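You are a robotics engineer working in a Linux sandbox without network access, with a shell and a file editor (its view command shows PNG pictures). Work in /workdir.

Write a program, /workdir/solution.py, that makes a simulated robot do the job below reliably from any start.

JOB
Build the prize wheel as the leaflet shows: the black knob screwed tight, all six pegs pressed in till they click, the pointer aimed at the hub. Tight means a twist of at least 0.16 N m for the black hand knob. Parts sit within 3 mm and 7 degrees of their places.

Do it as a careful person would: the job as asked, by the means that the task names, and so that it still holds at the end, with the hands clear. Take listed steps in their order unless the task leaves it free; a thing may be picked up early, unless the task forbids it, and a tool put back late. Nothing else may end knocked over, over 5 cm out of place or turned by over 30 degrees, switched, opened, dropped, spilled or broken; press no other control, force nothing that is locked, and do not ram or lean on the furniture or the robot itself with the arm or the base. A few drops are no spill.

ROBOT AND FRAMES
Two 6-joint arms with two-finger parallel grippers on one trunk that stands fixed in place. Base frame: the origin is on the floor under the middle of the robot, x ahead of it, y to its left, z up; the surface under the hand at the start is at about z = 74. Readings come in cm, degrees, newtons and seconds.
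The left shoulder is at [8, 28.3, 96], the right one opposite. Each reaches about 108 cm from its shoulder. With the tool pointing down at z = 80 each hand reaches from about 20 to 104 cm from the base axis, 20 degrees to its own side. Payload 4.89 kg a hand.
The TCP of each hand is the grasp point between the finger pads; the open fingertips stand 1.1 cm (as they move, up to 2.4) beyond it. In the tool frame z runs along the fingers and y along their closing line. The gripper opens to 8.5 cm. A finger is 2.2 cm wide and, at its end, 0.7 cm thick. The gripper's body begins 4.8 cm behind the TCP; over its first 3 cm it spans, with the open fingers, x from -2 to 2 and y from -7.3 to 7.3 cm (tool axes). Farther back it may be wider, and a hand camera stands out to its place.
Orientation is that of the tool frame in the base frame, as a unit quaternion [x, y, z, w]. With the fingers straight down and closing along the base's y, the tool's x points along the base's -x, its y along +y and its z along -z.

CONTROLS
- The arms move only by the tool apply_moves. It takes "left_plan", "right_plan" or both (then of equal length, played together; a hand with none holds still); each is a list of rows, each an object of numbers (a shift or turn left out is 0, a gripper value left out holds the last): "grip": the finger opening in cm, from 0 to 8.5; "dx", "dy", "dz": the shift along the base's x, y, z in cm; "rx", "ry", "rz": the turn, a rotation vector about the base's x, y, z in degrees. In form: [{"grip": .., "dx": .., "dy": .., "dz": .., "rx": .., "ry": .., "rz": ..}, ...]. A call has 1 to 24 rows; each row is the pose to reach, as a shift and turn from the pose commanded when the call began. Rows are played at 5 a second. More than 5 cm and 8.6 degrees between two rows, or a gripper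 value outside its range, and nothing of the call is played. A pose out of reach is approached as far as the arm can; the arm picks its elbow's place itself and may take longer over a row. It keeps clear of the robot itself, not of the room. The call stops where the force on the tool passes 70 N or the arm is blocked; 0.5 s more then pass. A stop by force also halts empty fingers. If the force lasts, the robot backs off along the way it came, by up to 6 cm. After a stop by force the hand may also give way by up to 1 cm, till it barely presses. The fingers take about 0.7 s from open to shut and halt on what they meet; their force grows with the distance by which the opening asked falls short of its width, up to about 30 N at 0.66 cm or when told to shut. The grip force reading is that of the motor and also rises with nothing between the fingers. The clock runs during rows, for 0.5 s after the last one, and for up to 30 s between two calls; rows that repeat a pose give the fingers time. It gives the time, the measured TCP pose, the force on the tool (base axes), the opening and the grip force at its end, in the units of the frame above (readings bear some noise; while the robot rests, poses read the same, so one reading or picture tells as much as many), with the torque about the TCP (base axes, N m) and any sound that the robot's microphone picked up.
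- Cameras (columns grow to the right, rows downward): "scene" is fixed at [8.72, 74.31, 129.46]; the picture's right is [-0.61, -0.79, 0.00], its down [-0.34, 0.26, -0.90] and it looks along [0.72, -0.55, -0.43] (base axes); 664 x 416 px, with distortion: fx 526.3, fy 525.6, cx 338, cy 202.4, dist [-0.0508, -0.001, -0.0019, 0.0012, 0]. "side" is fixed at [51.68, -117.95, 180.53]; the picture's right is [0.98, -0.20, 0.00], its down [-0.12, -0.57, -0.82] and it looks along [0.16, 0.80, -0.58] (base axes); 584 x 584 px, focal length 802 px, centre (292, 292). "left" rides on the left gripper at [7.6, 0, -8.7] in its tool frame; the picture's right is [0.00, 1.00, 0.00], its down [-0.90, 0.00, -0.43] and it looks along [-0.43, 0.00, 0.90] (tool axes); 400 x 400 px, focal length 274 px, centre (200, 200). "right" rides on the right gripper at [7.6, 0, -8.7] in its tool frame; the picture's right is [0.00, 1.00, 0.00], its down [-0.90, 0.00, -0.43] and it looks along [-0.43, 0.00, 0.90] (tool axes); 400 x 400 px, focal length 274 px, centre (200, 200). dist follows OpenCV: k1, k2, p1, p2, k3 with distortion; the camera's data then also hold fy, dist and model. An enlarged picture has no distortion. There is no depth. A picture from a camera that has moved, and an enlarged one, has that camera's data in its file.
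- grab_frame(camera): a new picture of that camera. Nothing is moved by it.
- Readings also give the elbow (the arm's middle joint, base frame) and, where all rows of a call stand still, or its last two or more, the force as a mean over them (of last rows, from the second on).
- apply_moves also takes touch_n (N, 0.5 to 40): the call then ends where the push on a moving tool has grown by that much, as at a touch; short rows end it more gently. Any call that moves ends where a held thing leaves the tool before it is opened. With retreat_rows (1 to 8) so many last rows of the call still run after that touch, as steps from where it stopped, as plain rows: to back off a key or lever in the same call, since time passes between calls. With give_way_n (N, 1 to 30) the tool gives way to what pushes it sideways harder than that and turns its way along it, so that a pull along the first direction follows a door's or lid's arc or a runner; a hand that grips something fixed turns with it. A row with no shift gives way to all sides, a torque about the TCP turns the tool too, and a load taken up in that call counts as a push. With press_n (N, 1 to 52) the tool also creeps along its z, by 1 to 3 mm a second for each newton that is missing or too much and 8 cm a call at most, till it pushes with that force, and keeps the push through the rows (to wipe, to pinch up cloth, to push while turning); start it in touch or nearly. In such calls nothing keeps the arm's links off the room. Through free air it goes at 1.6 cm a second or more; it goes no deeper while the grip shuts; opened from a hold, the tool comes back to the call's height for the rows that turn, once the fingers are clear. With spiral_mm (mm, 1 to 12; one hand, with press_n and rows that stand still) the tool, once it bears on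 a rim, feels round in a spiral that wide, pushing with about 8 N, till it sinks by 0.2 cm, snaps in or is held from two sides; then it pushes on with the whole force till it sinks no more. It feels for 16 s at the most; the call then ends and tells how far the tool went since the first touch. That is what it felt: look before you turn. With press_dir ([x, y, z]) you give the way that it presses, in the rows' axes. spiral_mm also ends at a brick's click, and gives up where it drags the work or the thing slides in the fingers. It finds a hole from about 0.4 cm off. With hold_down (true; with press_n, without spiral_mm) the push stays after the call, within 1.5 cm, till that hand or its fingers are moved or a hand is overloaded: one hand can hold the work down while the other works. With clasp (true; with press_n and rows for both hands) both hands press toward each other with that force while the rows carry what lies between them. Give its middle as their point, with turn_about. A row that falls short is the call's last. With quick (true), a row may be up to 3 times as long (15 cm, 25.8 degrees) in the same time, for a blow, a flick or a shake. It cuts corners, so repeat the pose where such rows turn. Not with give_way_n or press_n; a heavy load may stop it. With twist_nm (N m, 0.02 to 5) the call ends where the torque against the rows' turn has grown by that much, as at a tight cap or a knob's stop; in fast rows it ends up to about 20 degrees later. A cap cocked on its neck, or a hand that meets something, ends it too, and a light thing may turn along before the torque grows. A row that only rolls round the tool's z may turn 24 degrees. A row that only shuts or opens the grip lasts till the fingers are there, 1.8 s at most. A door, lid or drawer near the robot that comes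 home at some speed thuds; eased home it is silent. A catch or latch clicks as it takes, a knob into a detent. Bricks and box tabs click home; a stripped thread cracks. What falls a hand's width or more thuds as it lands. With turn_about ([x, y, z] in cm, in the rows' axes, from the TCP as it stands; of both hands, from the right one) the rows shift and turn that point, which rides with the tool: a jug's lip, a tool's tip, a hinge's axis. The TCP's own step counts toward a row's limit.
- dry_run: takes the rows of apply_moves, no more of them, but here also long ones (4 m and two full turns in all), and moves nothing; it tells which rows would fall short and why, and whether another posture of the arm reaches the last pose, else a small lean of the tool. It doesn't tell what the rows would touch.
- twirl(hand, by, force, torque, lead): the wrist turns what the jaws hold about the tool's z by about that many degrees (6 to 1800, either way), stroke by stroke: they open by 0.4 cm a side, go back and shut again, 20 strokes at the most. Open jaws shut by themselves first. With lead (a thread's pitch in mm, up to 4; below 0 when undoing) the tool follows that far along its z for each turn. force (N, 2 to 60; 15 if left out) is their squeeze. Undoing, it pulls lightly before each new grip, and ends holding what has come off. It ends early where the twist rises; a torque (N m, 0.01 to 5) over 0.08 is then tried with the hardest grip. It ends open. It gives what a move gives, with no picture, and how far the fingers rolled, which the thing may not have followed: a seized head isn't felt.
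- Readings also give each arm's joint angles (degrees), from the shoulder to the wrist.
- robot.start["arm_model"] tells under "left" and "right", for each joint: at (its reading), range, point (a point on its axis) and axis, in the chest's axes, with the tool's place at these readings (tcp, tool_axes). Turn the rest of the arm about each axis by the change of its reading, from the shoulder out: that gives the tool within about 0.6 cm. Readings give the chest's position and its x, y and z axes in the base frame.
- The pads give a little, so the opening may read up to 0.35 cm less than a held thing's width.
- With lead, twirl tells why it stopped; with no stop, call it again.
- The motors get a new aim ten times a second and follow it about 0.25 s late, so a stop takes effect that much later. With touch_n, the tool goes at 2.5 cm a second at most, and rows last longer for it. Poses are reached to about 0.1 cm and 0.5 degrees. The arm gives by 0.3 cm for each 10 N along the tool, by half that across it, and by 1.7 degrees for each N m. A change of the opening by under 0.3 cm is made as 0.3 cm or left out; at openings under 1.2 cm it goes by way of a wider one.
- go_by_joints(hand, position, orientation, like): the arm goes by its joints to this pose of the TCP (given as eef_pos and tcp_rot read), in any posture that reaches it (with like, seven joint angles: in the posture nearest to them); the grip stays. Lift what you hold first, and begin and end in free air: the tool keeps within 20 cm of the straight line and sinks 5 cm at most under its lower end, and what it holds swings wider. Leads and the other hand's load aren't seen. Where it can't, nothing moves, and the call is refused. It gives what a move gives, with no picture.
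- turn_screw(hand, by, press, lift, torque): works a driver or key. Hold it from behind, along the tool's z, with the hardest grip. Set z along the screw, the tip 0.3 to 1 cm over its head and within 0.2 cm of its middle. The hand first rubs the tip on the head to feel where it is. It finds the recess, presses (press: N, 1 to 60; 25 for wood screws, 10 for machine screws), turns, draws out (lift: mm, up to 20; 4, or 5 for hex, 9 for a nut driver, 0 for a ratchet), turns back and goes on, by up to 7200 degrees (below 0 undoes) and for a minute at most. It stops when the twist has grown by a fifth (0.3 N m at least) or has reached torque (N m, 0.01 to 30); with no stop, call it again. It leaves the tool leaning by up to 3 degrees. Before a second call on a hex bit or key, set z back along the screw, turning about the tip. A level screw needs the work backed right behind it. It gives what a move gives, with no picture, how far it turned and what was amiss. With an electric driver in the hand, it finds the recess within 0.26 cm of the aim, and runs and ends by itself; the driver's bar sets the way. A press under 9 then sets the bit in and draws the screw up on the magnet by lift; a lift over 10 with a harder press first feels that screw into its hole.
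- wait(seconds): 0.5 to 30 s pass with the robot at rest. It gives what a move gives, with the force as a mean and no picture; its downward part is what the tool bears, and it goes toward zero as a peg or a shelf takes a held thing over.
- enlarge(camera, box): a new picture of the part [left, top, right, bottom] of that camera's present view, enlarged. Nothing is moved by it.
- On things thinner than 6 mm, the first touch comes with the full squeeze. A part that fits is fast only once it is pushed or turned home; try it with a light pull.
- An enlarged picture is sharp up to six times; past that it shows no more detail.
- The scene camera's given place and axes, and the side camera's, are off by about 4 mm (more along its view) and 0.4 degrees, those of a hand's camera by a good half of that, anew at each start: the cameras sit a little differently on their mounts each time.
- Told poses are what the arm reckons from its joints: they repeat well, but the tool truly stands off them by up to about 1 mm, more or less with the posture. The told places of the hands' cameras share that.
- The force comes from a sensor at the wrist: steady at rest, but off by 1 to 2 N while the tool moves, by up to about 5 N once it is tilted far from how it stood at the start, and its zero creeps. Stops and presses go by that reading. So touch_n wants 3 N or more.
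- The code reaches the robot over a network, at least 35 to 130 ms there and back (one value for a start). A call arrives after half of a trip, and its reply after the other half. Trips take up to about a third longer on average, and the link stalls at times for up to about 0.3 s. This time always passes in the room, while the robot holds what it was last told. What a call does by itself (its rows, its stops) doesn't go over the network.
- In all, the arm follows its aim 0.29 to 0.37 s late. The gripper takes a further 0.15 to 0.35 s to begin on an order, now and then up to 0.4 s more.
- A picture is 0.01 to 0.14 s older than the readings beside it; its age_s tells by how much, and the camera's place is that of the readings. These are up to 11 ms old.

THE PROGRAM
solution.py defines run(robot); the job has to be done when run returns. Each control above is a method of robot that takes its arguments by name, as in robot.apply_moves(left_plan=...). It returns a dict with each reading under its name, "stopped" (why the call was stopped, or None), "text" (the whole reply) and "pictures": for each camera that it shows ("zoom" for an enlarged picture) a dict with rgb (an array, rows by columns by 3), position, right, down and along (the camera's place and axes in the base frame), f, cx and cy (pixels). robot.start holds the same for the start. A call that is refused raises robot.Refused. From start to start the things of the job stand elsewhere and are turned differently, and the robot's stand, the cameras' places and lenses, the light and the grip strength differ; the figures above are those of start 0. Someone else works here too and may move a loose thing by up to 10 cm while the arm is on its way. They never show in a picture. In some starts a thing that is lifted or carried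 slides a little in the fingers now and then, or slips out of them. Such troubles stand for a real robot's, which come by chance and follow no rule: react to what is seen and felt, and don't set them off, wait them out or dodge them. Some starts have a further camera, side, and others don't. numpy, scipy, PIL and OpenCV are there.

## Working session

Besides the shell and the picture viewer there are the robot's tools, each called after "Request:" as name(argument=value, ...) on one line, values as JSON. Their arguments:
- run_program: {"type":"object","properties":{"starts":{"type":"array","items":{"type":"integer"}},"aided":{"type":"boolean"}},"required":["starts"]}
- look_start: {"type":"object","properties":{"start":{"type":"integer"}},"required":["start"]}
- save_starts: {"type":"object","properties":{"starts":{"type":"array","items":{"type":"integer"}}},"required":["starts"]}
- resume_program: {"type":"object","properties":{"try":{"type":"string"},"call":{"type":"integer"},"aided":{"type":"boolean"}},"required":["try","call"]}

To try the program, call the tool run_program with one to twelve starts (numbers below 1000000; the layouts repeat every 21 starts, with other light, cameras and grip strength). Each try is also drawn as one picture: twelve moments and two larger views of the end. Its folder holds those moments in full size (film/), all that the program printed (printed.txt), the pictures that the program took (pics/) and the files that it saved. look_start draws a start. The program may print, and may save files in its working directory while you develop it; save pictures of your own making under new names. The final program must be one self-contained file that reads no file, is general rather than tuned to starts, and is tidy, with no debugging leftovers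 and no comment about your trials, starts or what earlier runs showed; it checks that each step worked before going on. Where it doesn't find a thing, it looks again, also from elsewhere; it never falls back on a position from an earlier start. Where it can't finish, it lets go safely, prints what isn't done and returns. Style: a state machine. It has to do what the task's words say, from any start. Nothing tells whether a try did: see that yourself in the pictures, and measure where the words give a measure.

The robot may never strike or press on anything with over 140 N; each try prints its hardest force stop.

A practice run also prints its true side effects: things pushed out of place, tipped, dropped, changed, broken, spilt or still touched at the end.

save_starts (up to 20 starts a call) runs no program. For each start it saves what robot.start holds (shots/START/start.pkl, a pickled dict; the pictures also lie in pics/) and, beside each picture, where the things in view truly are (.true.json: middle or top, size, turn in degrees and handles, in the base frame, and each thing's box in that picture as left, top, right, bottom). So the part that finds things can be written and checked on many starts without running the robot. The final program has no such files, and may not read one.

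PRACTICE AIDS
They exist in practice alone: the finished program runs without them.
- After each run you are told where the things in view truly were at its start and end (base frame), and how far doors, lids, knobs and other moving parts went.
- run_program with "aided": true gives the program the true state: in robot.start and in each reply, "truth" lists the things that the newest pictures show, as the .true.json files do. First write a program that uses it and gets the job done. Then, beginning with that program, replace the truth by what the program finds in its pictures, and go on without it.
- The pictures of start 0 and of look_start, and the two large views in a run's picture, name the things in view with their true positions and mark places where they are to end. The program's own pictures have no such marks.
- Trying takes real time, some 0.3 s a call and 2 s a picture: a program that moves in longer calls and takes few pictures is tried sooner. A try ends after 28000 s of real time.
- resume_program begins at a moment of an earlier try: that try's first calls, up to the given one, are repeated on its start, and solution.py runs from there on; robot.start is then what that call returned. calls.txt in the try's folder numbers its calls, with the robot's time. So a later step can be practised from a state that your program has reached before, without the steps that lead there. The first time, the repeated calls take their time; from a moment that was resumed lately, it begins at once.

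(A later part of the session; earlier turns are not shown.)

View /workdir/dev/a.png

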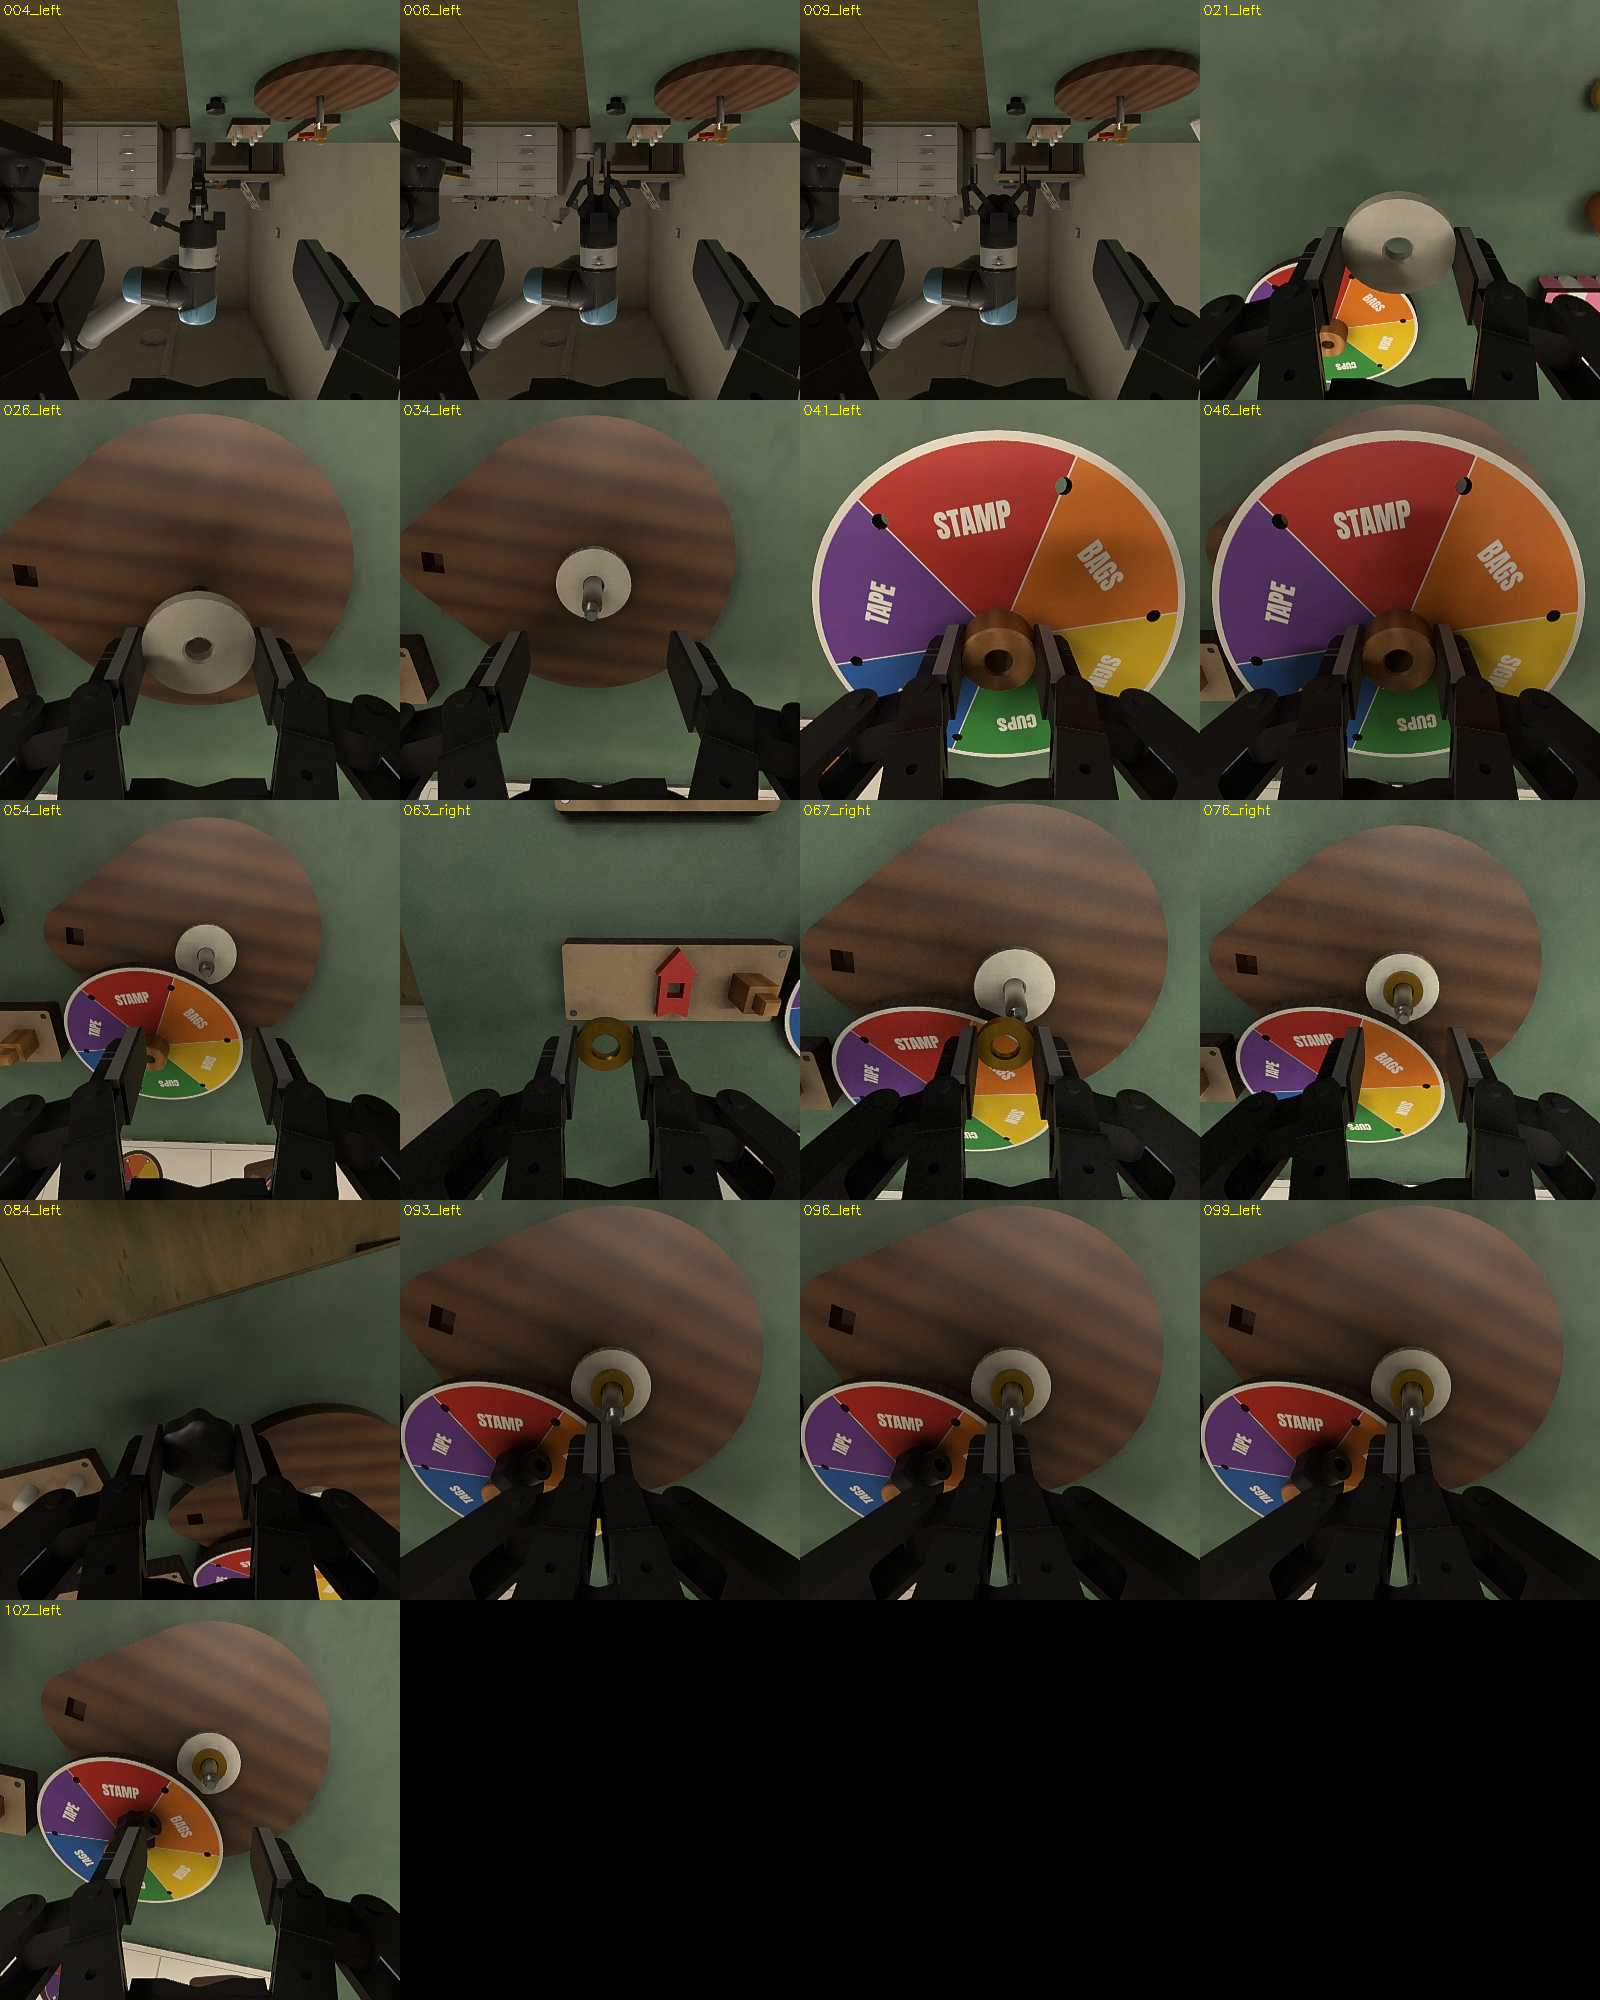

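```bash
cd /workdir; python3 - <<'E'
import json,numpy as np,cv2
from PIL import Image
out=[]
for n in ('004','006','009'):
    f='runs/006_start7/pics/%s_left'%n; p=json.load(open(f+'.json')); im=np.array(Image.open(f+'.png').convert('RGB'))
    X,Z=np.meshgrid(np.arange(-14,14,.05),np.arange(22,-4,-.05))
    P=np.stack([62+X,0*X-12,86+Z],-1)-p['position']; z=P@p['along']
    o=cv2.remap(im,np.float32(p['f']*(P@p['right'])/z+199.5),np.float32(p['f']*(P@p['down'])/z+199.5),cv2.INTER_CUBIC)
    o=(255*(o/255.)**.55).astype(np.uint8)
    for k in range(-14,14,2):
        cv2.line(o,((k+14)*20,0),((k+14)*20,520),(255,255,0) if k==0 else (0,160,255),1); cv2.putText(o,str(k),((k+14)*20+2,515),0,.35,(255,0,0))
    for k in range(-4,22,2):
        cv2.line(o,(0,(22-k)*20),(560,(22-k)*20),(255,255,0) if k==0 else (0,160,255),1); cv2.putText(o,str(k),(2,(22-k)*20-2),0,.35,(255,0,0))
    out.append(o)
Image.fromarray(np.hstack(out)).save('dev/a.png')
E
```

```text
(no output)
```

View /workdir/dev/a.png

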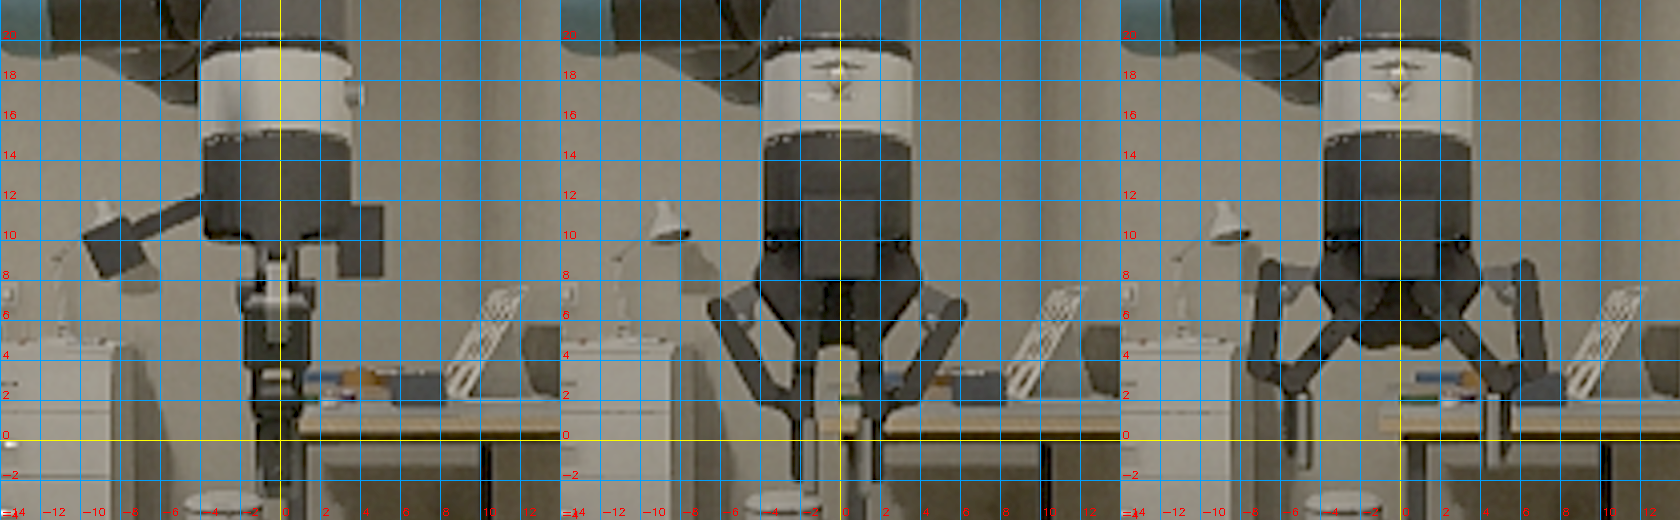

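```bash
cd /workdir; mkdir -p src; cat > src/1_geometry.py <<'E'
"""Builds the prize wheel: disc, wheel, washer, knob, six pegs, post and pointer, in the leaflet's order.

Parts are found with the hand cameras by fitting their outlines, carried by whichever hand
reaches both ends, and set in by touch. Lengths are in cm, angles in degrees, poses are 4 x 4
matrices in the base frame. A part's origin is the middle of the face that it sits on.
"""
import itertools
import math
from dataclasses import dataclass

import cv2
import numpy as np
from numpy.linalg import inv, norm
from scipy import ndimage, signal
from scipy.optimize import least_squares
from scipy.spatial.transform import Rotation


# ---------------------------------------------------------------------------- geometry

def frame(xyz=(0, 0, 0), yaw=0.0, pitch=0.0):
    """The pose at xyz that is turned about z by yaw, then about its own y by pitch."""
    cy, sy = math.cos(math.radians(yaw)), math.sin(math.radians(yaw))
    cp, sp = math.cos(math.radians(pitch)), math.sin(math.radians(pitch))
    return np.array([[cy * cp, -sy, cy * sp, xyz[0]],
                     [sy * cp, cy, sy * sp, xyz[1]],
                     [-sp, 0.0, cp, xyz[2]],
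                     [0.0, 0.0, 0.0, 1.0]])


def posed(xyz, axes):
    pose = frame(xyz)
    pose[:3, :3] = axes
    return pose


def nudge(xyz, rotvec):
    return posed(xyz, Rotation.from_rotvec(rotvec, degrees=True).as_matrix())


def raised(pose, dz):
    return frame((0, 0, dz)) @ pose


def tool_at(xyz, yaw=0.0, lean=0.0):
    """A tool pose with a level closing line; the fingers lean from straight down toward the heading yaw."""
    return frame(xyz, yaw, 180.0 - lean)


def apply(pose, points):
    return np.asarray(points, float) @ pose[:3, :3].T + pose[:3, 3]


def wrap(angle, period=360.0):
    return (angle + period / 2) % period - period / 2


def heading(vector):
    return math.degrees(math.atan2(vector[1], vector[0]))


def direction(angle):
    return np.array([math.cos(math.radians(angle)), math.sin(math.radians(angle)), 0.0])


def yaw_of(pose):
    return wrap(heading(pose[:3, 1]) - 90)


def lean_of(tool):
    return math.degrees(math.atan2(tool[:3, 2] @ direction(yaw_of(tool)), -tool[2, 2]))


def tilt_of(pose):
    return math.degrees(math.acos(np.clip(pose[2, 2], -1, 1)))


def apart(a, b):
    """The level distance between two poses."""
    return norm(a[:2, 3] - b[:2, 3])


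def ramp(value, low, high):
    return np.clip((value - low) / (high - low), 0, 1)


def lathe(*profile, at=(0, 0), sides=48):
    """The corners of a convex turned body, given as (radius, height) pairs."""
    a = np.arange(sides) * 2 * np.pi / sides
    return np.vstack([np.c_[at[0] + r * np.cos(a), at[1] + r * np.sin(a), np.full(sides, z)] for r, z in profile])


def prism(corners, *heights):
    return np.array([(x, y, z) for z in heights for x, y in corners], float)


def block(*profile, at=(0, 0)):
    """The corners of a convex square body, given as (side, height) pairs."""
    return np.array([(at[0] + i * side / 2, at[1] + j * side / 2, z)
                     for side, z in profile for i in (-1, 1) for j in (-1, 1)], float)


def star(*heights):
    """The knob's six-lobed head as convex pieces; a hollow lies toward x."""
    rim = [direction(a)[:2] * (1.657 - 0.131 * math.cos(math.radians(6 * a))) for a in np.arange(0, 367.5, 7.5)]
    return [prism([-0.2 * rim[i + 1], *rim[i:i + 3]], *heights) for i in range(0, 48, 2)]


E
cat > src/2_kit.py <<'E'
# ---------------------------------------------------------------------------- the kit

def tint(view, red, blue, red_spread, blue_spread):
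    """How well each pixel matches a hue, from 0 to 1. Hues are log ratios against the table's green."""
    return np.exp(-0.5 * (((view.red - red) / red_spread) ** 2 + ((view.blue - blue) / blue_spread) ** 2))


def cloth(view):
    return tint(view, 0.0, 0.0, 0.10, 0.14)


def white(view):
    return tint(view, 0.21, 0.12, 0.09, 0.11) * ramp(view.light, -0.9, -0.4)


def bright(view):
    return white(view) * ramp(view.light, -0.2, 0.2)


def black(view):
    return tint(view, 0.22, 0.17, 0.11, 0.11)


def dull_black(view):
    return ramp(view.red + view.blue, 0.1, 0.3) * ramp(-np.abs(view.red - view.blue), -0.3, -0.15) * ramp(-view.light, -0.1, 0.2)


def dark(view):
    return ramp(np.median(view.light) - view.light, 0.35, 1.1)


def walnut(view):
    return ramp(view.red, 0.15, 0.4) * ramp(-view.red, -0.95, -0.75) * ramp(view.blue, -0.55, -0.35) * ramp(-view.blue, -0.2, -0.05)


def birch(view):
    return tint(view, 0.35, -0.05, 0.07, 0.09) * ramp(view.light, -0.4, -0.1)


def beech(view):
    return tint(view, 0.62, -0.47, 0.13, 0.2)


def brass(view):
    return ramp(-view.blue, 0.35, 0.8) * ramp(view.red, 0.1, 0.3) * ramp(-view.red, -1.1, -0.85)


def scarlet(view):
    return ramp(view.red, 0.6, 1.1) * ramp(-np.abs(view.blue), -0.6, -0.35)


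def painted(view):
    """The wheel's face with its white rim, against the table, the base or its own dark side."""
    return np.maximum(bright(view), ramp(np.hypot(view.red - 0.3, view.blue), 0.45, 0.7) * ramp(view.light, -0.5, -0.1))


SECTOR_HUES = ((0.64, 0.91), (-0.42, 0.70), (-0.54, -0.49), (0.35, -1.10), (0.76, -0.82), (1.37, 0.03))

TABLE = 74.0                # a first guess; each arm measures the height for itself
PEG_TRAY, PARTS_TRAY = 1.55, 2.05
BASE_TOP, AXLE_TOP, SOCKET = 2.0, 7.2, 11.2
WHEEL_SEAT, WHEEL_FACE, HUB_TOP, KNOB_SEAT, POST_SHOULDER = 2.8, 3.8, 5.6, 6.2, 4.6
HOLE_RING = 7.4
THREAD_PITCH = 1.25         # mm


@dataclass(frozen=True, eq=False)
class Kind:
    name: str
    solid: list             # convex pieces of the whole body
    marks: list             # (pieces, colour): the outlines by which it is located
    blob: object = None     # the colour by which it is first noticed
    width: float = 0.0      # between the pads
    tips: float = 0.0       # height of the fingertips over its origin when held
    grips: tuple = ()       # headings in its own frame at which the pads lie flat; none for a round one
    period: float = 0.0     # the least turn that brings it onto itself; 0 for a round one
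    max_lean: float = 0.0
    tray: float = 0.0       # height of its tray
    stroke: float = 0.0     # the way from first touch to its seat

    @property
    def points(self):
        return np.vstack(self.solid)

    @property
    def radius(self):
        return norm(self.points[:, :2], axis=1).max()

    @property
    def top(self):
        return self.points[:, 2].max()

    @property
    def bottom(self):
        return self.points[:, 2].min()


def _base():
    def slab(*heights):
        return [np.vstack([lathe(*((9.98, z) for z in heights), sides=96),
                           lathe(*((2.72, z) for z in heights), at=(10.99, 0))])]
    return Kind('base', slab(0, BASE_TOP) + [lathe((0.6, BASE_TOP), (0.6, AXLE_TOP))], [(slab(BASE_TOP), walnut)])


def _disc():
    body = [lathe((2.6, 0), (2.6, 0.8))]
    return Kind('disc', body, [(body, white)], bright, width=5.2, tips=0.12, max_lean=15, stroke=AXLE_TOP - BASE_TOP)


def _wheel():
    hub = [lathe((1.667, 1.0), (1.667, 2.7), (1.567, 2.8))]
    holes = [lathe((0.3, 1.0), at=HOLE_RING * direction(a), sides=16) for a in range(0, 360, 60)]
    marks = [([lathe((8.81, 1.0), sides=96)], painted), (holes, dark), (hub, beech)]
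    return Kind('wheel', [lathe((8.8, 0), (8.8, 1.0), sides=96)] + hub, marks, width=3.31, tips=1.2, period=360,
                max_lean=15, stroke=AXLE_TOP - WHEEL_SEAT)


def _washer():
    body = [lathe((1.4, 0), (1.4, 0.5))]
    return Kind('washer', body, [(body, brass)], brass, width=2.8, tips=0.07, max_lean=15, tray=PARTS_TRAY,
                stroke=AXLE_TOP - HUB_TOP)


def _knob():
    body = star(1.2, 2.38) + [lathe((1.0, 0), (1.0, 1.2)), lathe((1.5, 2.38), (0.8, 2.6))]
    return Kind('knob', body, [(star(2.38), black)], dull_black, width=3.5, tips=1.1, grips=tuple(range(30, 360, 60)),
                period=60, max_lean=20, stroke=AXLE_TOP - KNOB_SEAT)


def _peg():
    body = [lathe((0.655, 0), (0.655, 1.81), (0.57, 2.05), (0.37, 2.2), sides=32)]
    pin = [lathe((0.3, 0), (0.3, -0.75), (0.18, -0.9), sides=16)]
    return Kind('peg', body + pin, [(body, white)], bright, width=1.3, tips=0.25, max_lean=30, tray=PEG_TRAY, stroke=0.9)


def _post():
    body = [block((2.0, 0), (2.0, 2.52)), block((1.1, 2.52), (1.1, 3.6), (0.72, 3.8))]
    tenon = [block((1.4, 0), (1.4, -1.22), (1.1, -1.4))]
    return Kind('post', body + tenon, [(body, beech)], beech, width=2.0, tips=0.4, grips=(0, 90, 180, 270), period=90,
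                max_lean=30, tray=PARTS_TRAY, stroke=1.4)


def _pointer():
    """The tip lies toward -x."""
    head = [(-2.92, 0), (-1.11, 1.4), (-1.11, -1.4)]
    halves = [[(-1.4, 1.1 * s), (2.2, 1.1 * s), (1.71, 0), (-1.4, -1.1 * s)] for s in (1, -1)]
    body = [prism(corners, 0, 1.0) for corners in [head] + halves]
    return Kind('pointer', body, [(body, scarlet)], scarlet, width=2.2, tips=0.1, grips=(0, 180), period=360,
                max_lean=20, tray=PARTS_TRAY, stroke=1.2)


BASE, DISC, WHEEL, WASHER, KNOB = _base(), _disc(), _wheel(), _washer(), _knob()
PEG, POST, POINTER = _peg(), _post(), _pointer()
PEG_HOLE = [([lathe((0.307, 0), sides=24)], dark)]
POST_HOLE = [([block((1.425, 0))], dark)]


E
cat > src/3_vision.py <<'E'
# ---------------------------------------------------------------------------- seeing

def table_colour(rgb):
    """The table's mean colour in a picture, or None if too little of it shows."""
    soft = cv2.blur(rgb.astype(np.float32), (5, 5))
    r, g, b = soft.transpose(2, 0, 1)
    green = (g > 1.08 * r) & (g < 1.5 * r) & (g > 1.02 * b) & (g < 1.45 * b) & (g > 30)
    return np.median(soft[green], axis=0) if green.mean() > 0.08 else None


class View:
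    """A hand camera's picture, split into hue and lightness, with the poses of camera and tool."""

    def __init__(self, picture, colour, tool, mount):
        self.tool, self.eye = tool, tool @ mount
        self.focal, self.centre = picture['f'], np.array([picture['cx'], picture['cy']])
        soft = (cv2.GaussianBlur(picture['rgb'].astype(np.float32), (0, 0), 1.0) + 4) / (np.float32(colour) + 4)
        self.red = np.log(soft[..., 0] / soft[..., 1])
        self.blue = np.log(soft[..., 2] / soft[..., 1])
        self.light = np.log(soft.max(axis=2))
        self.hidden = np.zeros(self.light.shape, np.uint8)
        self.maps = {}

    def map(self, colour):
        if colour not in self.maps:
            self.maps[colour] = np.float32(colour(self))
        return self.maps[colour]

    def pixels(self, in_camera):
        return in_camera[..., :2] / np.maximum(in_camera[..., 2:], 0.5) * self.focal + self.centre

    def project(self, points):
        return self.pixels(apply(inv(self.eye), points))

    def onto(self, pixel, z):
        """The point at height z that a pixel shows."""
        ray = self.eye[:3, :3] @ np.r_[(pixel - self.centre) / self.focal, 1.0]
        return self.eye[:3, 3] + ray * (z - self.eye[2, 3]) / min(ray[2], -1e-3)

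    def scale(self, point):
        """Pixels for each cm at a point."""
        return self.focal / max(apply(inv(self.eye), point)[2], 1.0)

    def cover(self, pieces, pose):
        """The pixels that a body covers."""
        mask = np.zeros_like(self.hidden)
        for piece in pieces:
            hull = cv2.convexHull(np.float32(self.project(apply(pose, piece))))
            cv2.fillConvexPoly(mask, np.int32(np.round((hull - 0.5) * 16)), 1, shift=4)
        return mask

    def hide(self, pieces, pose):
        self.hidden |= cv2.dilate(self.cover(pieces, pose), np.ones((7, 7), np.uint8))

    def shows(self, points):
        px = self.project(points)
        return ((px > 2) & (px < np.array(self.light.shape[::-1]) - 2)).all(axis=-1) & (sample(self.hidden, px) < 0.1)

    def at(self, colour, points):
        return sample(self.map(colour), self.project(points))

    def floor_plan(self, z, cell=0.4, span=36.0):
        """A grid of points at height z round what the camera looks at; x runs down the rows."""
        middle = self.onto(np.array(self.light.shape[::-1]) / 2, z)
        steps = np.arange(-span, span, cell)
        x, y = np.meshgrid(middle[0] + steps, middle[1] + steps, indexing='ij')
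        return np.stack([x, y, np.full_like(x, z)], axis=-1)


def sample(image, px):
    px = np.asarray(px, np.float32)
    if px.size == 0:
        return np.zeros(px.shape[:-1])
    grid = px.reshape(len(px) if px.ndim > 1 else 1, -1, 2) - 0.5
    values = cv2.remap(np.float32(image), grid, None, cv2.INTER_LINEAR, borderMode=cv2.BORDER_REPLICATE)
    return values.reshape(px.shape[:-1])


@dataclass
class Trace:
    """Points of a body's outline and where a picture shows the edge at each of them."""
    view: View
    points: np.ndarray
    edges: np.ndarray
    normals: np.ndarray
    weights: np.ndarray

    def gaps(self, in_camera):
        return ((self.view.pixels(apply(in_camera, self.points)) - self.edges) * self.normals).sum(axis=1)


def outline(view, pieces, in_camera, spacing=4.0):
    """Points along a body's visible silhouette, with their pixels and outward normals."""
    points, normals = [], []
    for piece in pieces:
        px = view.pixels(apply(in_camera, piece))
        start = cv2.convexHull(np.float32(px), returnPoints=False).ravel()
        end = np.roll(start, -1)
        side = px[end] - px[start]
        length = norm(side, axis=1) + 1e-9
        way = np.r_[0, np.cumsum(length)]
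        count = int(np.clip(way[-1] / spacing, 12, 300))
        along = (np.arange(count) + 0.5) * way[-1] / count
        i = np.searchsorted(way, along) - 1
        share = ((along - way[i]) / length[i])[:, None]
        points.append(piece[start[i]] * (1 - share) + piece[end[i]] * share)
        normals.append(np.c_[side[i, 1], -side[i, 0]] / length[i, None])
    points, normals = np.vstack(points), np.vstack(normals)
    px = view.pixels(apply(in_camera, points))
    pose = view.eye @ in_camera
    keep = view.shows(apply(pose, points)) & (sample(view.cover(pieces, pose), px + 2 * normals) < 0.3)
    return points[keep], px[keep], normals[keep]


def trace(view, pieces, colour, in_camera, reach):
    """Seeks, up to reach pixels across the outline, where the colour ends."""
    points, px, normals = outline(view, pieces, in_camera)
    across = np.arange(-reach - 3, reach + 4.0)
    profile = sample(view.map(colour), px[:, None] + across[:, None] * normals[:, None])
    fall = sum(k * profile[:, i:i + 2 * reach + 1] for i, k in enumerate((0.25, 0.4, 0.35, 0, -0.35, -0.4, -0.25)))
    rows = np.arange(len(px))
    best = np.argmax(fall * (1 - 0.3 * (across[3:-3] / reach) ** 2), axis=1)
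    peak = np.clip(best, 1, 2 * reach - 1)
    before, at, after = fall[rows, peak - 1], fall[rows, peak], fall[rows, peak + 1]
    offset = peak - reach + np.clip(0.5 * (before - after) / np.minimum(before - 2 * at + after, -1e-6), -1, 1)
    return Trace(view, points, px + offset[:, None] * normals, normals, ramp(fall[rows, best], 0.08, 0.35))


def solve(traces, place, values, spread, softness=1.0):
    """The values that lay the outlines on their edges; place(values, view) is the body's pose in a camera."""
    def residuals(v):
        return np.concatenate([t.gaps(place(v, t.view)) * t.weights for t in traces] + [v / spread])
    return least_squares(residuals, values, loss='cauchy', f_scale=softness, x_scale=np.minimum(spread, 1), max_nfev=15).x


def fit(marks, views, place, spread, reach=12, values=None):
    """Fits outlines from coarse to fine. Returns the values and the share of the outline that lies on an edge."""
    spread = np.array(spread, float)
    values = np.zeros(len(spread)) if values is None else values
    for px in (reach, max(reach * 2 // 3, 4), max(reach // 3, 3), 3):
        traces = [trace(v, pieces, colour, place(values, v), px) for v in views for pieces, colour in marks]
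        values = solve(traces, place, values, spread, max(1.0, px / 4))
    hits = np.concatenate([(np.abs(t.gaps(place(values, t.view))) < 2) * t.weights for t in traces])
    return values, hits.sum() / max(len(hits), 20)


def refine(marks, views, pose, slack=0.3, rise=0.0, tilt=0.0, turn=30.0):
    """Corrects a pose that is off by up to slack; it may also rise, tilt and turn by about as much as given."""
    def moved(v):
        return frame(pose[:3, 3]) @ nudge(v[:3], v[3:]) @ posed((0, 0, 0), pose[:3, :3])
    reach = int(np.clip(slack * max(v.scale(pose[:3, 3]) for v in views), 4, 45))
    spread = np.maximum([5, 5, rise, tilt, tilt, turn], 1e-4)
    values, quality = fit(marks, views, lambda v, view: inv(view.eye) @ moved(v), spread, reach)
    return moved(values), quality


def blobs(view, colour):
    """The solid patches of a colour, as masks."""
    mask = (view.map(colour) > 0.45) & (view.hidden == 0)
    mask = cv2.morphologyEx(np.uint8(mask), cv2.MORPH_OPEN, np.ones((3, 3), np.uint8))
    labels, count = ndimage.label(ndimage.binary_fill_holes(mask))
    sizes = np.bincount(labels.ravel())
    return [np.uint8(labels == i) for i in range(1, count + 1) if sizes[i] >= 20]


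def centroid(mask):
    m = cv2.moments(mask, binaryImage=True)
    return np.array([m['m10'], m['m01']]) / max(m['m00'], 1) + 0.5


def ground(view, mask):
    """What a patch lies on, judged by the colours round it: cloth, birch, walnut, painted or None."""
    gap = int(2 + 0.08 * math.sqrt(mask.sum()))
    distance = cv2.distanceTransform(1 - mask, cv2.DIST_L2, 3)
    ring = (distance > gap) & (distance < 2.5 * gap) & (view.hidden == 0)
    if not ring.any():
        return None
    share = {c: (view.map(c)[ring] > 0.3).mean() for c in (cloth, birch, walnut, painted)}
    share[walnut] -= share[birch]
    best = max(share, key=share.get)
    return best if share[best] > 0.3 else None


def overlay(view, mask, pieces, pose):
    """Slides a body at its height onto a patch. Returns its pose and how well the two cover each other."""
    z = apply(pose, np.vstack(pieces))[:, 2].mean()
    target = view.onto(centroid(mask), z)
    pose = frame((*(target - pose[:3, 3])[:2], 0)) @ pose
    pose = frame(target - view.onto(centroid(view.cover(pieces, pose)), z)) @ pose
    cover = view.cover(pieces, pose) & (1 - view.hidden)
    return pose, (cover & mask).sum() / max((cover | mask).sum(), 1)


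def spot_small(kind, view, table):
    """The likely poses of a small part in a view, with their scores, best first."""
    pieces = kind.marks[0][0]
    found = []
    for mask in blobs(view, kind.blob):
        level = {cloth: 0.0, birch: kind.tray, walnut: BASE_TOP, painted: WHEEL_FACE}.get(ground(view, mask))
        if level is None:
            continue
        pose, score = overlay(view, mask, pieces, frame((0, 0, table + level)))
        if score > 0.3 and kind.period:
            turns = np.arange(0, kind.period, 10)
            pose, score = max((overlay(view, mask, pieces, pose @ frame(yaw=a)) for a in turns), key=lambda o: o[1])
        if score > 0.55:
            found.append((pose, score))
    return sorted(found, key=lambda o: -o[1])


def spot_wheel(view, z):
    """The wheel with its underside at height z, by the order of its colours round the hub."""
    grid = view.floor_plan(z + 1.0)
    px, seen = view.project(grid), view.shows(grid)
    phases = sum(sample(tint(view, red, blue, 0.22, 0.28), px) * np.exp(-1j * math.radians(30 + 60 * k))
                 for k, (red, blue) in enumerate(SECTOR_HUES))
    steps = np.arange(-21, 22) * 0.4
    offsets = steps[:, None] + 1j * steps[None, :]
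    kernel = np.exp(1j * np.angle(offsets)) * (np.abs(offsets) > 2.5) * (np.abs(offsets) < 8.3)
    match = signal.fftconvolve(phases * seen, kernel[::-1, ::-1], mode='same') / np.abs(kernel).sum()
    best = np.unravel_index(np.abs(match).argmax(), match.shape)
    if abs(match[best]) < 0.28:
        return []
    return [(frame((*grid[best][:2], z), math.degrees(np.angle(match[best]))), abs(match[best]))]


def spot_base(view, table):
    """The base, as a drop shape of walnut or of the wheel's colours with the table round it."""
    grid = view.floor_plan(table + BASE_TOP)
    wood = np.maximum(view.at(walnut, grid) * (1 - view.at(birch, grid)), view.at(painted, grid))
    signs = np.float32((wood - view.at(cloth, grid)) * view.shows(grid))
    green = np.float32(view.at(cloth, grid) * view.shows(grid))
    best = (None, 0.0)
    for yaw in range(0, 360, 10):
        corners = apply(frame(yaw=yaw), BASE.solid[0])[:, 1::-1] / 0.4 + 42
        inside = cv2.fillConvexPoly(np.zeros((85, 85), np.float32), cv2.convexHull(np.int32(np.round(corners))), 1)
        border = cv2.dilate(inside, np.ones((7, 7), np.uint8)) - inside
        match = np.minimum(cv2.filter2D(signs, -1, inside / inside.sum()), 1.3 * cv2.filter2D(green, -1, border / border.sum()))
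        match += cv2.filter2D(signs, -1, inside / inside.sum()) + cv2.filter2D(green, -1, border / border.sum())
        i = np.unravel_index(match.argmax(), match.shape)
        if match[i] / 3 > best[1]:
            best = (frame((*grid[i][:2], table), yaw), match[i] / 3)
    return [best] if best[1] > 0.5 else []


E
cat > src/4_arm.py <<'E'
# ---------------------------------------------------------------------------- the arms

WIDE = 8.5
MOUNT = posed((7.57, 0, -8.65), np.array([[0, 1, 0], [-0.9026, 0, -0.4305], [-0.4305, 0, 0.9026]]).T)


def tip_length(opening):
    """How far the fingertips stand beyond the TCP."""
    return float(np.interp(opening, (0, 1.3, 2.5, 4.0, 5.5, 7.0, 8.5), (2.36, 2.39, 2.35, 2.2, 1.96, 1.58, 1.06)))


def hand_pieces(opening):
    """The fingers, their links and the palm, as convex pieces in the tool frame."""
    tip, half = tip_length(opening), opening / 2

    def box(*layers):
        return np.array([(i * x, y, z) for x, inner, outer, z in layers for i in (-1, 1) for y in (inner, outer)])
    finger = [box((0.85, half, half + 0.7, tip), (1.1, half, half + 0.7, tip - 0.4), (1.1, half, half + 0.7, tip - 3.8)),
              box((0.8, half + 0.7, half + 1.0, tip - 0.65), (0.8, half + 0.7, half + 1.45, tip - 1.1),
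                  (1.3, half + 0.5, half + 1.45, tip - 3.6)),
              box((1.6, half + 0.1, half + 2.6, tip - 3.6), (2.0, 0.7 + 0.3 * half, 6.4 + 0.22 * half, -6.5))]
    return finger + [piece * (1, -1, 1) for piece in finger] + [box((2.0, -3.0, 3.0, -4.8), (2.0, -3.0, 3.0, -6.5))]


E
cat > dev/t6.py <<'E'
import pickle, json, time, sys
exec(''.join(open('/workdir/src/'+f).read() for f in ('1_geometry.py','2_kit.py','3_vision.py','4_arm.py')))
np.set_printoptions(precision=1,suppress=True,linewidth=200)
N={'base':BASE,'disc':DISC,'rainbow':WHEEL,'washer':WASHER,'knob':KNOB,'peg':PEG,'post':POST,'red pointer':POINTER}
for i in range(20):
    s=pickle.load(open(f'/workdir/shots/{i}/start.pkl','rb'))
    T={}
    for c in s['pictures']:
        for t in json.load(open(f'/workdir/shots/{i}/pics/000_{c}.true.json'))['things']: T[(t['name'],tuple(t['centre']))]=t
    for h in ('left','right'):
        p=s['pictures'][h]; eye=posed(p['position'],np.c_[p['right'],p['down'],p['along']])
        v=View(p,table_colour(p['rgb']),eye@inv(MOUNT),MOUNT); v.hide(hand_pieces(8.5),v.tool)
        o=[]; t0=time.time()
        for n,k in N.items():
            f=spot_base(v,74) if k is BASE else spot_wheel(v,74) if k is WHEEL else spot_small(k,v,74)
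            tr=[t for t in T.values() if n in t['name']]
            for pose,sc in f:
                c=apply(pose,[1.88 if k is BASE else -.36 if k is POINTER else 0,0,0])
                t=min(tr,key=lambda t:norm(c[:2]-t['centre'][:2])); d=norm(c[:2]-t['centre'][:2])
                o.append('%s%s %.2f/%.1f%s'%('!!' if d>2 else '',k.name[:3],sc,d,'/%d'%wrap(yaw_of(pose)-t['yaw'],k.period or 360) if k.period or k is BASE else ''))
            for t in tr:
                c=np.array(t['centre'])
                if v.shows(c+np.array([[2,2,0],[-2,2,0],[2,-2,0],[-2,-2,0]])).all() and not any(norm(pose[:2,3]-c[:2])<3.5 for pose,_ in f): o.append('MISS-'+k.name)
        print(i,h[0],'%.1fs'%(time.time()-t0),' '.join(o))
E
python3 dev/t6.py
```

```text
0 l 0.7s bas 0.57/0.7/-2 dis 0.95/0.2 whe 0.38/0.2/0 kno 0.84/0.2/1
0 r 0.7s !!was 0.69/25.3 MISS-washer peg 0.91/0.3 peg 0.90/0.2 peg 0.89/0.3 peg 0.88/0.3 peg 0.87/0.3 peg 0.83/0.4 poi 0.73/0.1/10
1 l 0.7s !!bas 0.66/2.4/-57 dis 0.98/0.1 whe 0.47/0.4/-2 kno 0.90/0.4/6 !!pos 0.56/42.5/10 !!poi 0.62/44.4/107
1 r 0.7s !!dis 0.69/83.4 MISS-washer kno 0.89/0.4/-4 peg 0.89/0.7 peg 0.87/1.1 peg 0.86/0.9 peg 0.85/0.8 peg 0.85/1.1 peg 0.83/1.0 pos 0.62/1.0/20 poi 0.78/1.2/7
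2 l 0.8s !!bas 0.60/25.1/-114 dis 0.96/0.1 whe 0.58/0.1/0 kno 0.79/0.0/0
2 r 0.6s MISS-washer peg 0.89/0.3 peg 0.86/0.2 peg 0.78/0.2 peg 0.74/0.2 peg 0.64/0.1 poi 0.73/0.6/4
3 l 0.5s bas 0.67/0.4/2 dis 0.98/0.2 whe 0.67/0.3/0 !!was 0.70/81.0 !!was 0.59/35.6 kno 0.79/0.3/8 !!pos 0.64/47.5/40
3 r 0.4s MISS-washer peg 0.92/0.6 peg 0.91/0.4 peg 0.91/0.5 peg 0.90/0.4 peg 0.90/0.4 peg 0.87/0.6 poi 0.82/0.4/0
4 l 0.5s bas 0.69/1.0/-10 dis 0.95/0.4 whe 0.53/0.5/0 !!was 0.61/31.2 kno 0.80/0.3/-16 pos 0.77/0.5/40
4 r 0.4s was 0.75/0.4 peg 0.93/0.2 peg 0.86/0.2 peg 0.86/0.3 peg 0.85/0.5 peg 0.84/0.3 peg 0.82/0.4 !!peg 0.67/39.8 pos 0.79/0.3/-30 poi 0.73/0.4/10
5 l 0.4s dis 0.94/0.2 whe 0.31/0.4/-4 !!poi 0.56/50.7/60
5 r 0.4s !!dis 0.60/59.0 MISS-washer peg 0.94/0.4 peg 0.88/0.5 peg 0.87/0.7 peg 0.75/0.7 peg 0.72/0.9 peg 0.60/0.3
6 l 0.5s bas 0.78/0.5/0 dis 0.97/0.1 whe 0.52/0.3/-1 !!was 0.68/33.6 kno 0.82/0.5/9 pos 0.67/0.5/40
6 r 0.4s was 0.68/0.2 peg 0.96/0.3 peg 0.89/0.3 peg 0.89/0.2 peg 0.87/0.4 peg 0.87/0.2 peg 0.84/0.3 pos 0.75/0.3/30
7 l 0.4s !!bas 0.71/3.0/-104 dis 0.90/0.2 kno 0.85/0.2/-4 peg 0.91/0.2 peg 0.85/0.1
7 r 0.4s MISS-washer kno 0.66/0.2/6 peg 0.87/0.3 peg 0.86/0.2 peg 0.83/0.2 peg 0.81/0.2 peg 0.81/0.3 peg 0.80/0.2 pos 0.65/0.4/20 poi 0.75/0.2/0
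8 l 0.4s bas 0.80/0.6/0 dis 0.96/0.5 peg 0.86/0.5
8 r 0.4s !!dis 0.70/64.4 MISS-washer peg 0.83/0.2 peg 0.81/0.2 peg 0.66/0.0 peg 0.62/0.1 pos 0.71/0.8/20 poi 0.77/0.5/3
9 l 0.4s !!bas 0.50/32.2/-175 dis 0.98/0.1 whe 0.73/0.2/0 !!pos 0.61/45.7/-10
9 r 0.4s MISS-washer kno 0.86/0.1/2 peg 0.93/0.5 peg 0.91/0.3 peg 0.90/0.3 peg 0.89/0.3 peg 0.89/0.5 peg 0.88/0.5 pos 0.68/0.2/20 poi 0.80/0.5/0
10 l 0.5s bas 0.66/0.7/-4 dis 0.97/0.1 whe 0.58/0.3/0 kno 0.76/0.1/-6 !!pos 0.71/39.7/-20 !!poi 0.69/47.0/12
10 r 0.4s peg 0.87/0.1 peg 0.86/0.1 peg 0.81/0.1 peg 0.80/0.2 peg 0.80/0.3 peg 0.74/0.2 pos 0.66/0.5/40
11 l 0.5s bas 0.71/0.7/-5 dis 0.98/0.2 whe 0.31/0.2/0 kno 0.66/0.6/-15 !!poi 0.57/53.7/86
11 r 0.5s peg 0.88/0.4 peg 0.87/0.4 peg 0.82/0.3 peg 0.81/0.4 peg 0.81/0.4 peg 0.80/0.3
12 l 0.5s bas 0.79/0.3/2 dis 0.97/0.2 !!dis 0.59/42.0 whe 0.55/0.2/0 !!was 0.59/30.3 kno 0.76/0.1/-6 pos 0.74/0.2/-40 !!pos 0.58/50.5/30
12 r 0.4s peg 0.92/0.1 peg 0.88/0.1 peg 0.88/0.3 peg 0.84/0.3 peg 0.80/0.2 pos 0.63/0.6/-30
13 l 0.4s bas 0.85/0.7/3 dis 0.92/0.2 peg 0.85/0.3 peg 0.80/0.3 peg 0.76/1.7 peg 0.74/0.5
13 r 0.4s !!dis 0.67/54.1 MISS-washer kno 0.67/0.6/4 peg 0.93/0.4 peg 0.92/0.5 peg 0.92/0.4 peg 0.88/0.6 peg 0.86/0.4 peg 0.83/0.6
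14 l 0.4s !!bas 0.66/27.6/24 dis 0.97/0.2 whe 0.42/0.2/0 kno 0.80/0.1/-10 pos 0.67/0.6/40
14 r 0.4s !!dis 0.68/85.3 MISS-washer peg 0.83/0.6 peg 0.80/0.6 peg 0.80/0.4 poi 0.81/0.7/5
15 l 0.5s !!bas 0.74/2.8/-106 dis 0.94/0.1 kno 0.78/0.3/7 peg 0.94/0.5 peg 0.90/0.4
15 r 0.4s peg 0.89/0.3 peg 0.88/0.3 peg 0.87/0.2 peg 0.81/0.3 peg 0.77/0.5 peg 0.70/0.4
16 l 0.4s dis 0.97/0.3 whe 0.67/0.3/0 !!was 0.63/82.3 kno 0.84/0.3/8 !!peg 0.77/73.3
16 r 0.4s MISS-washer peg 0.95/0.3 peg 0.92/0.4 peg 0.89/0.3 peg 0.88/0.5 peg 0.87/0.5 peg 0.80/0.3 pos 0.64/0.3/20 poi 0.76/0.6/0
17 l 0.4s bas 0.65/0.6/-7 dis 0.98/0.2 whe 0.37/0.2/0 !!poi 0.60/49.6/-69
17 r 0.4s MISS-washer kno 0.67/0.1/4 peg 0.94/0.0 peg 0.91/0.1 peg 0.89/0.1 peg 0.88/0.2 peg 0.87/0.4 peg 0.85/0.2 pos 0.61/0.2/20 poi 0.75/0.2/10
18 l 0.5s !!bas 0.52/30.0/145 dis 0.96/0.3 whe 0.67/0.4/-1 kno 0.86/0.8/0 !!pos 0.59/42.2/0 !!poi 0.56/44.7/100
18 r 0.6s MISS-washer kno 0.71/0.2/-10 peg 0.89/0.1 peg 0.87/0.3 peg 0.86/0.1 peg 0.86/0.3 peg 0.86/0.2 peg 0.84/0.1 poi 0.77/0.1/0
19 l 0.7s bas 0.72/0.7/2 dis 0.97/0.1 whe 0.66/0.2/0 kno 0.83/0.5/6 !!pos 0.65/51.3/-30
19 r 0.6s MISS-washer kno 0.85/0.3/16 peg 0.94/0.1 peg 0.93/0.1 peg 0.92/0.2 peg 0.92/0.0 peg 0.86/0.2 peg 0.83/0.3 pos 0.60/0.2/10 poi 0.75/0.1/6
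```

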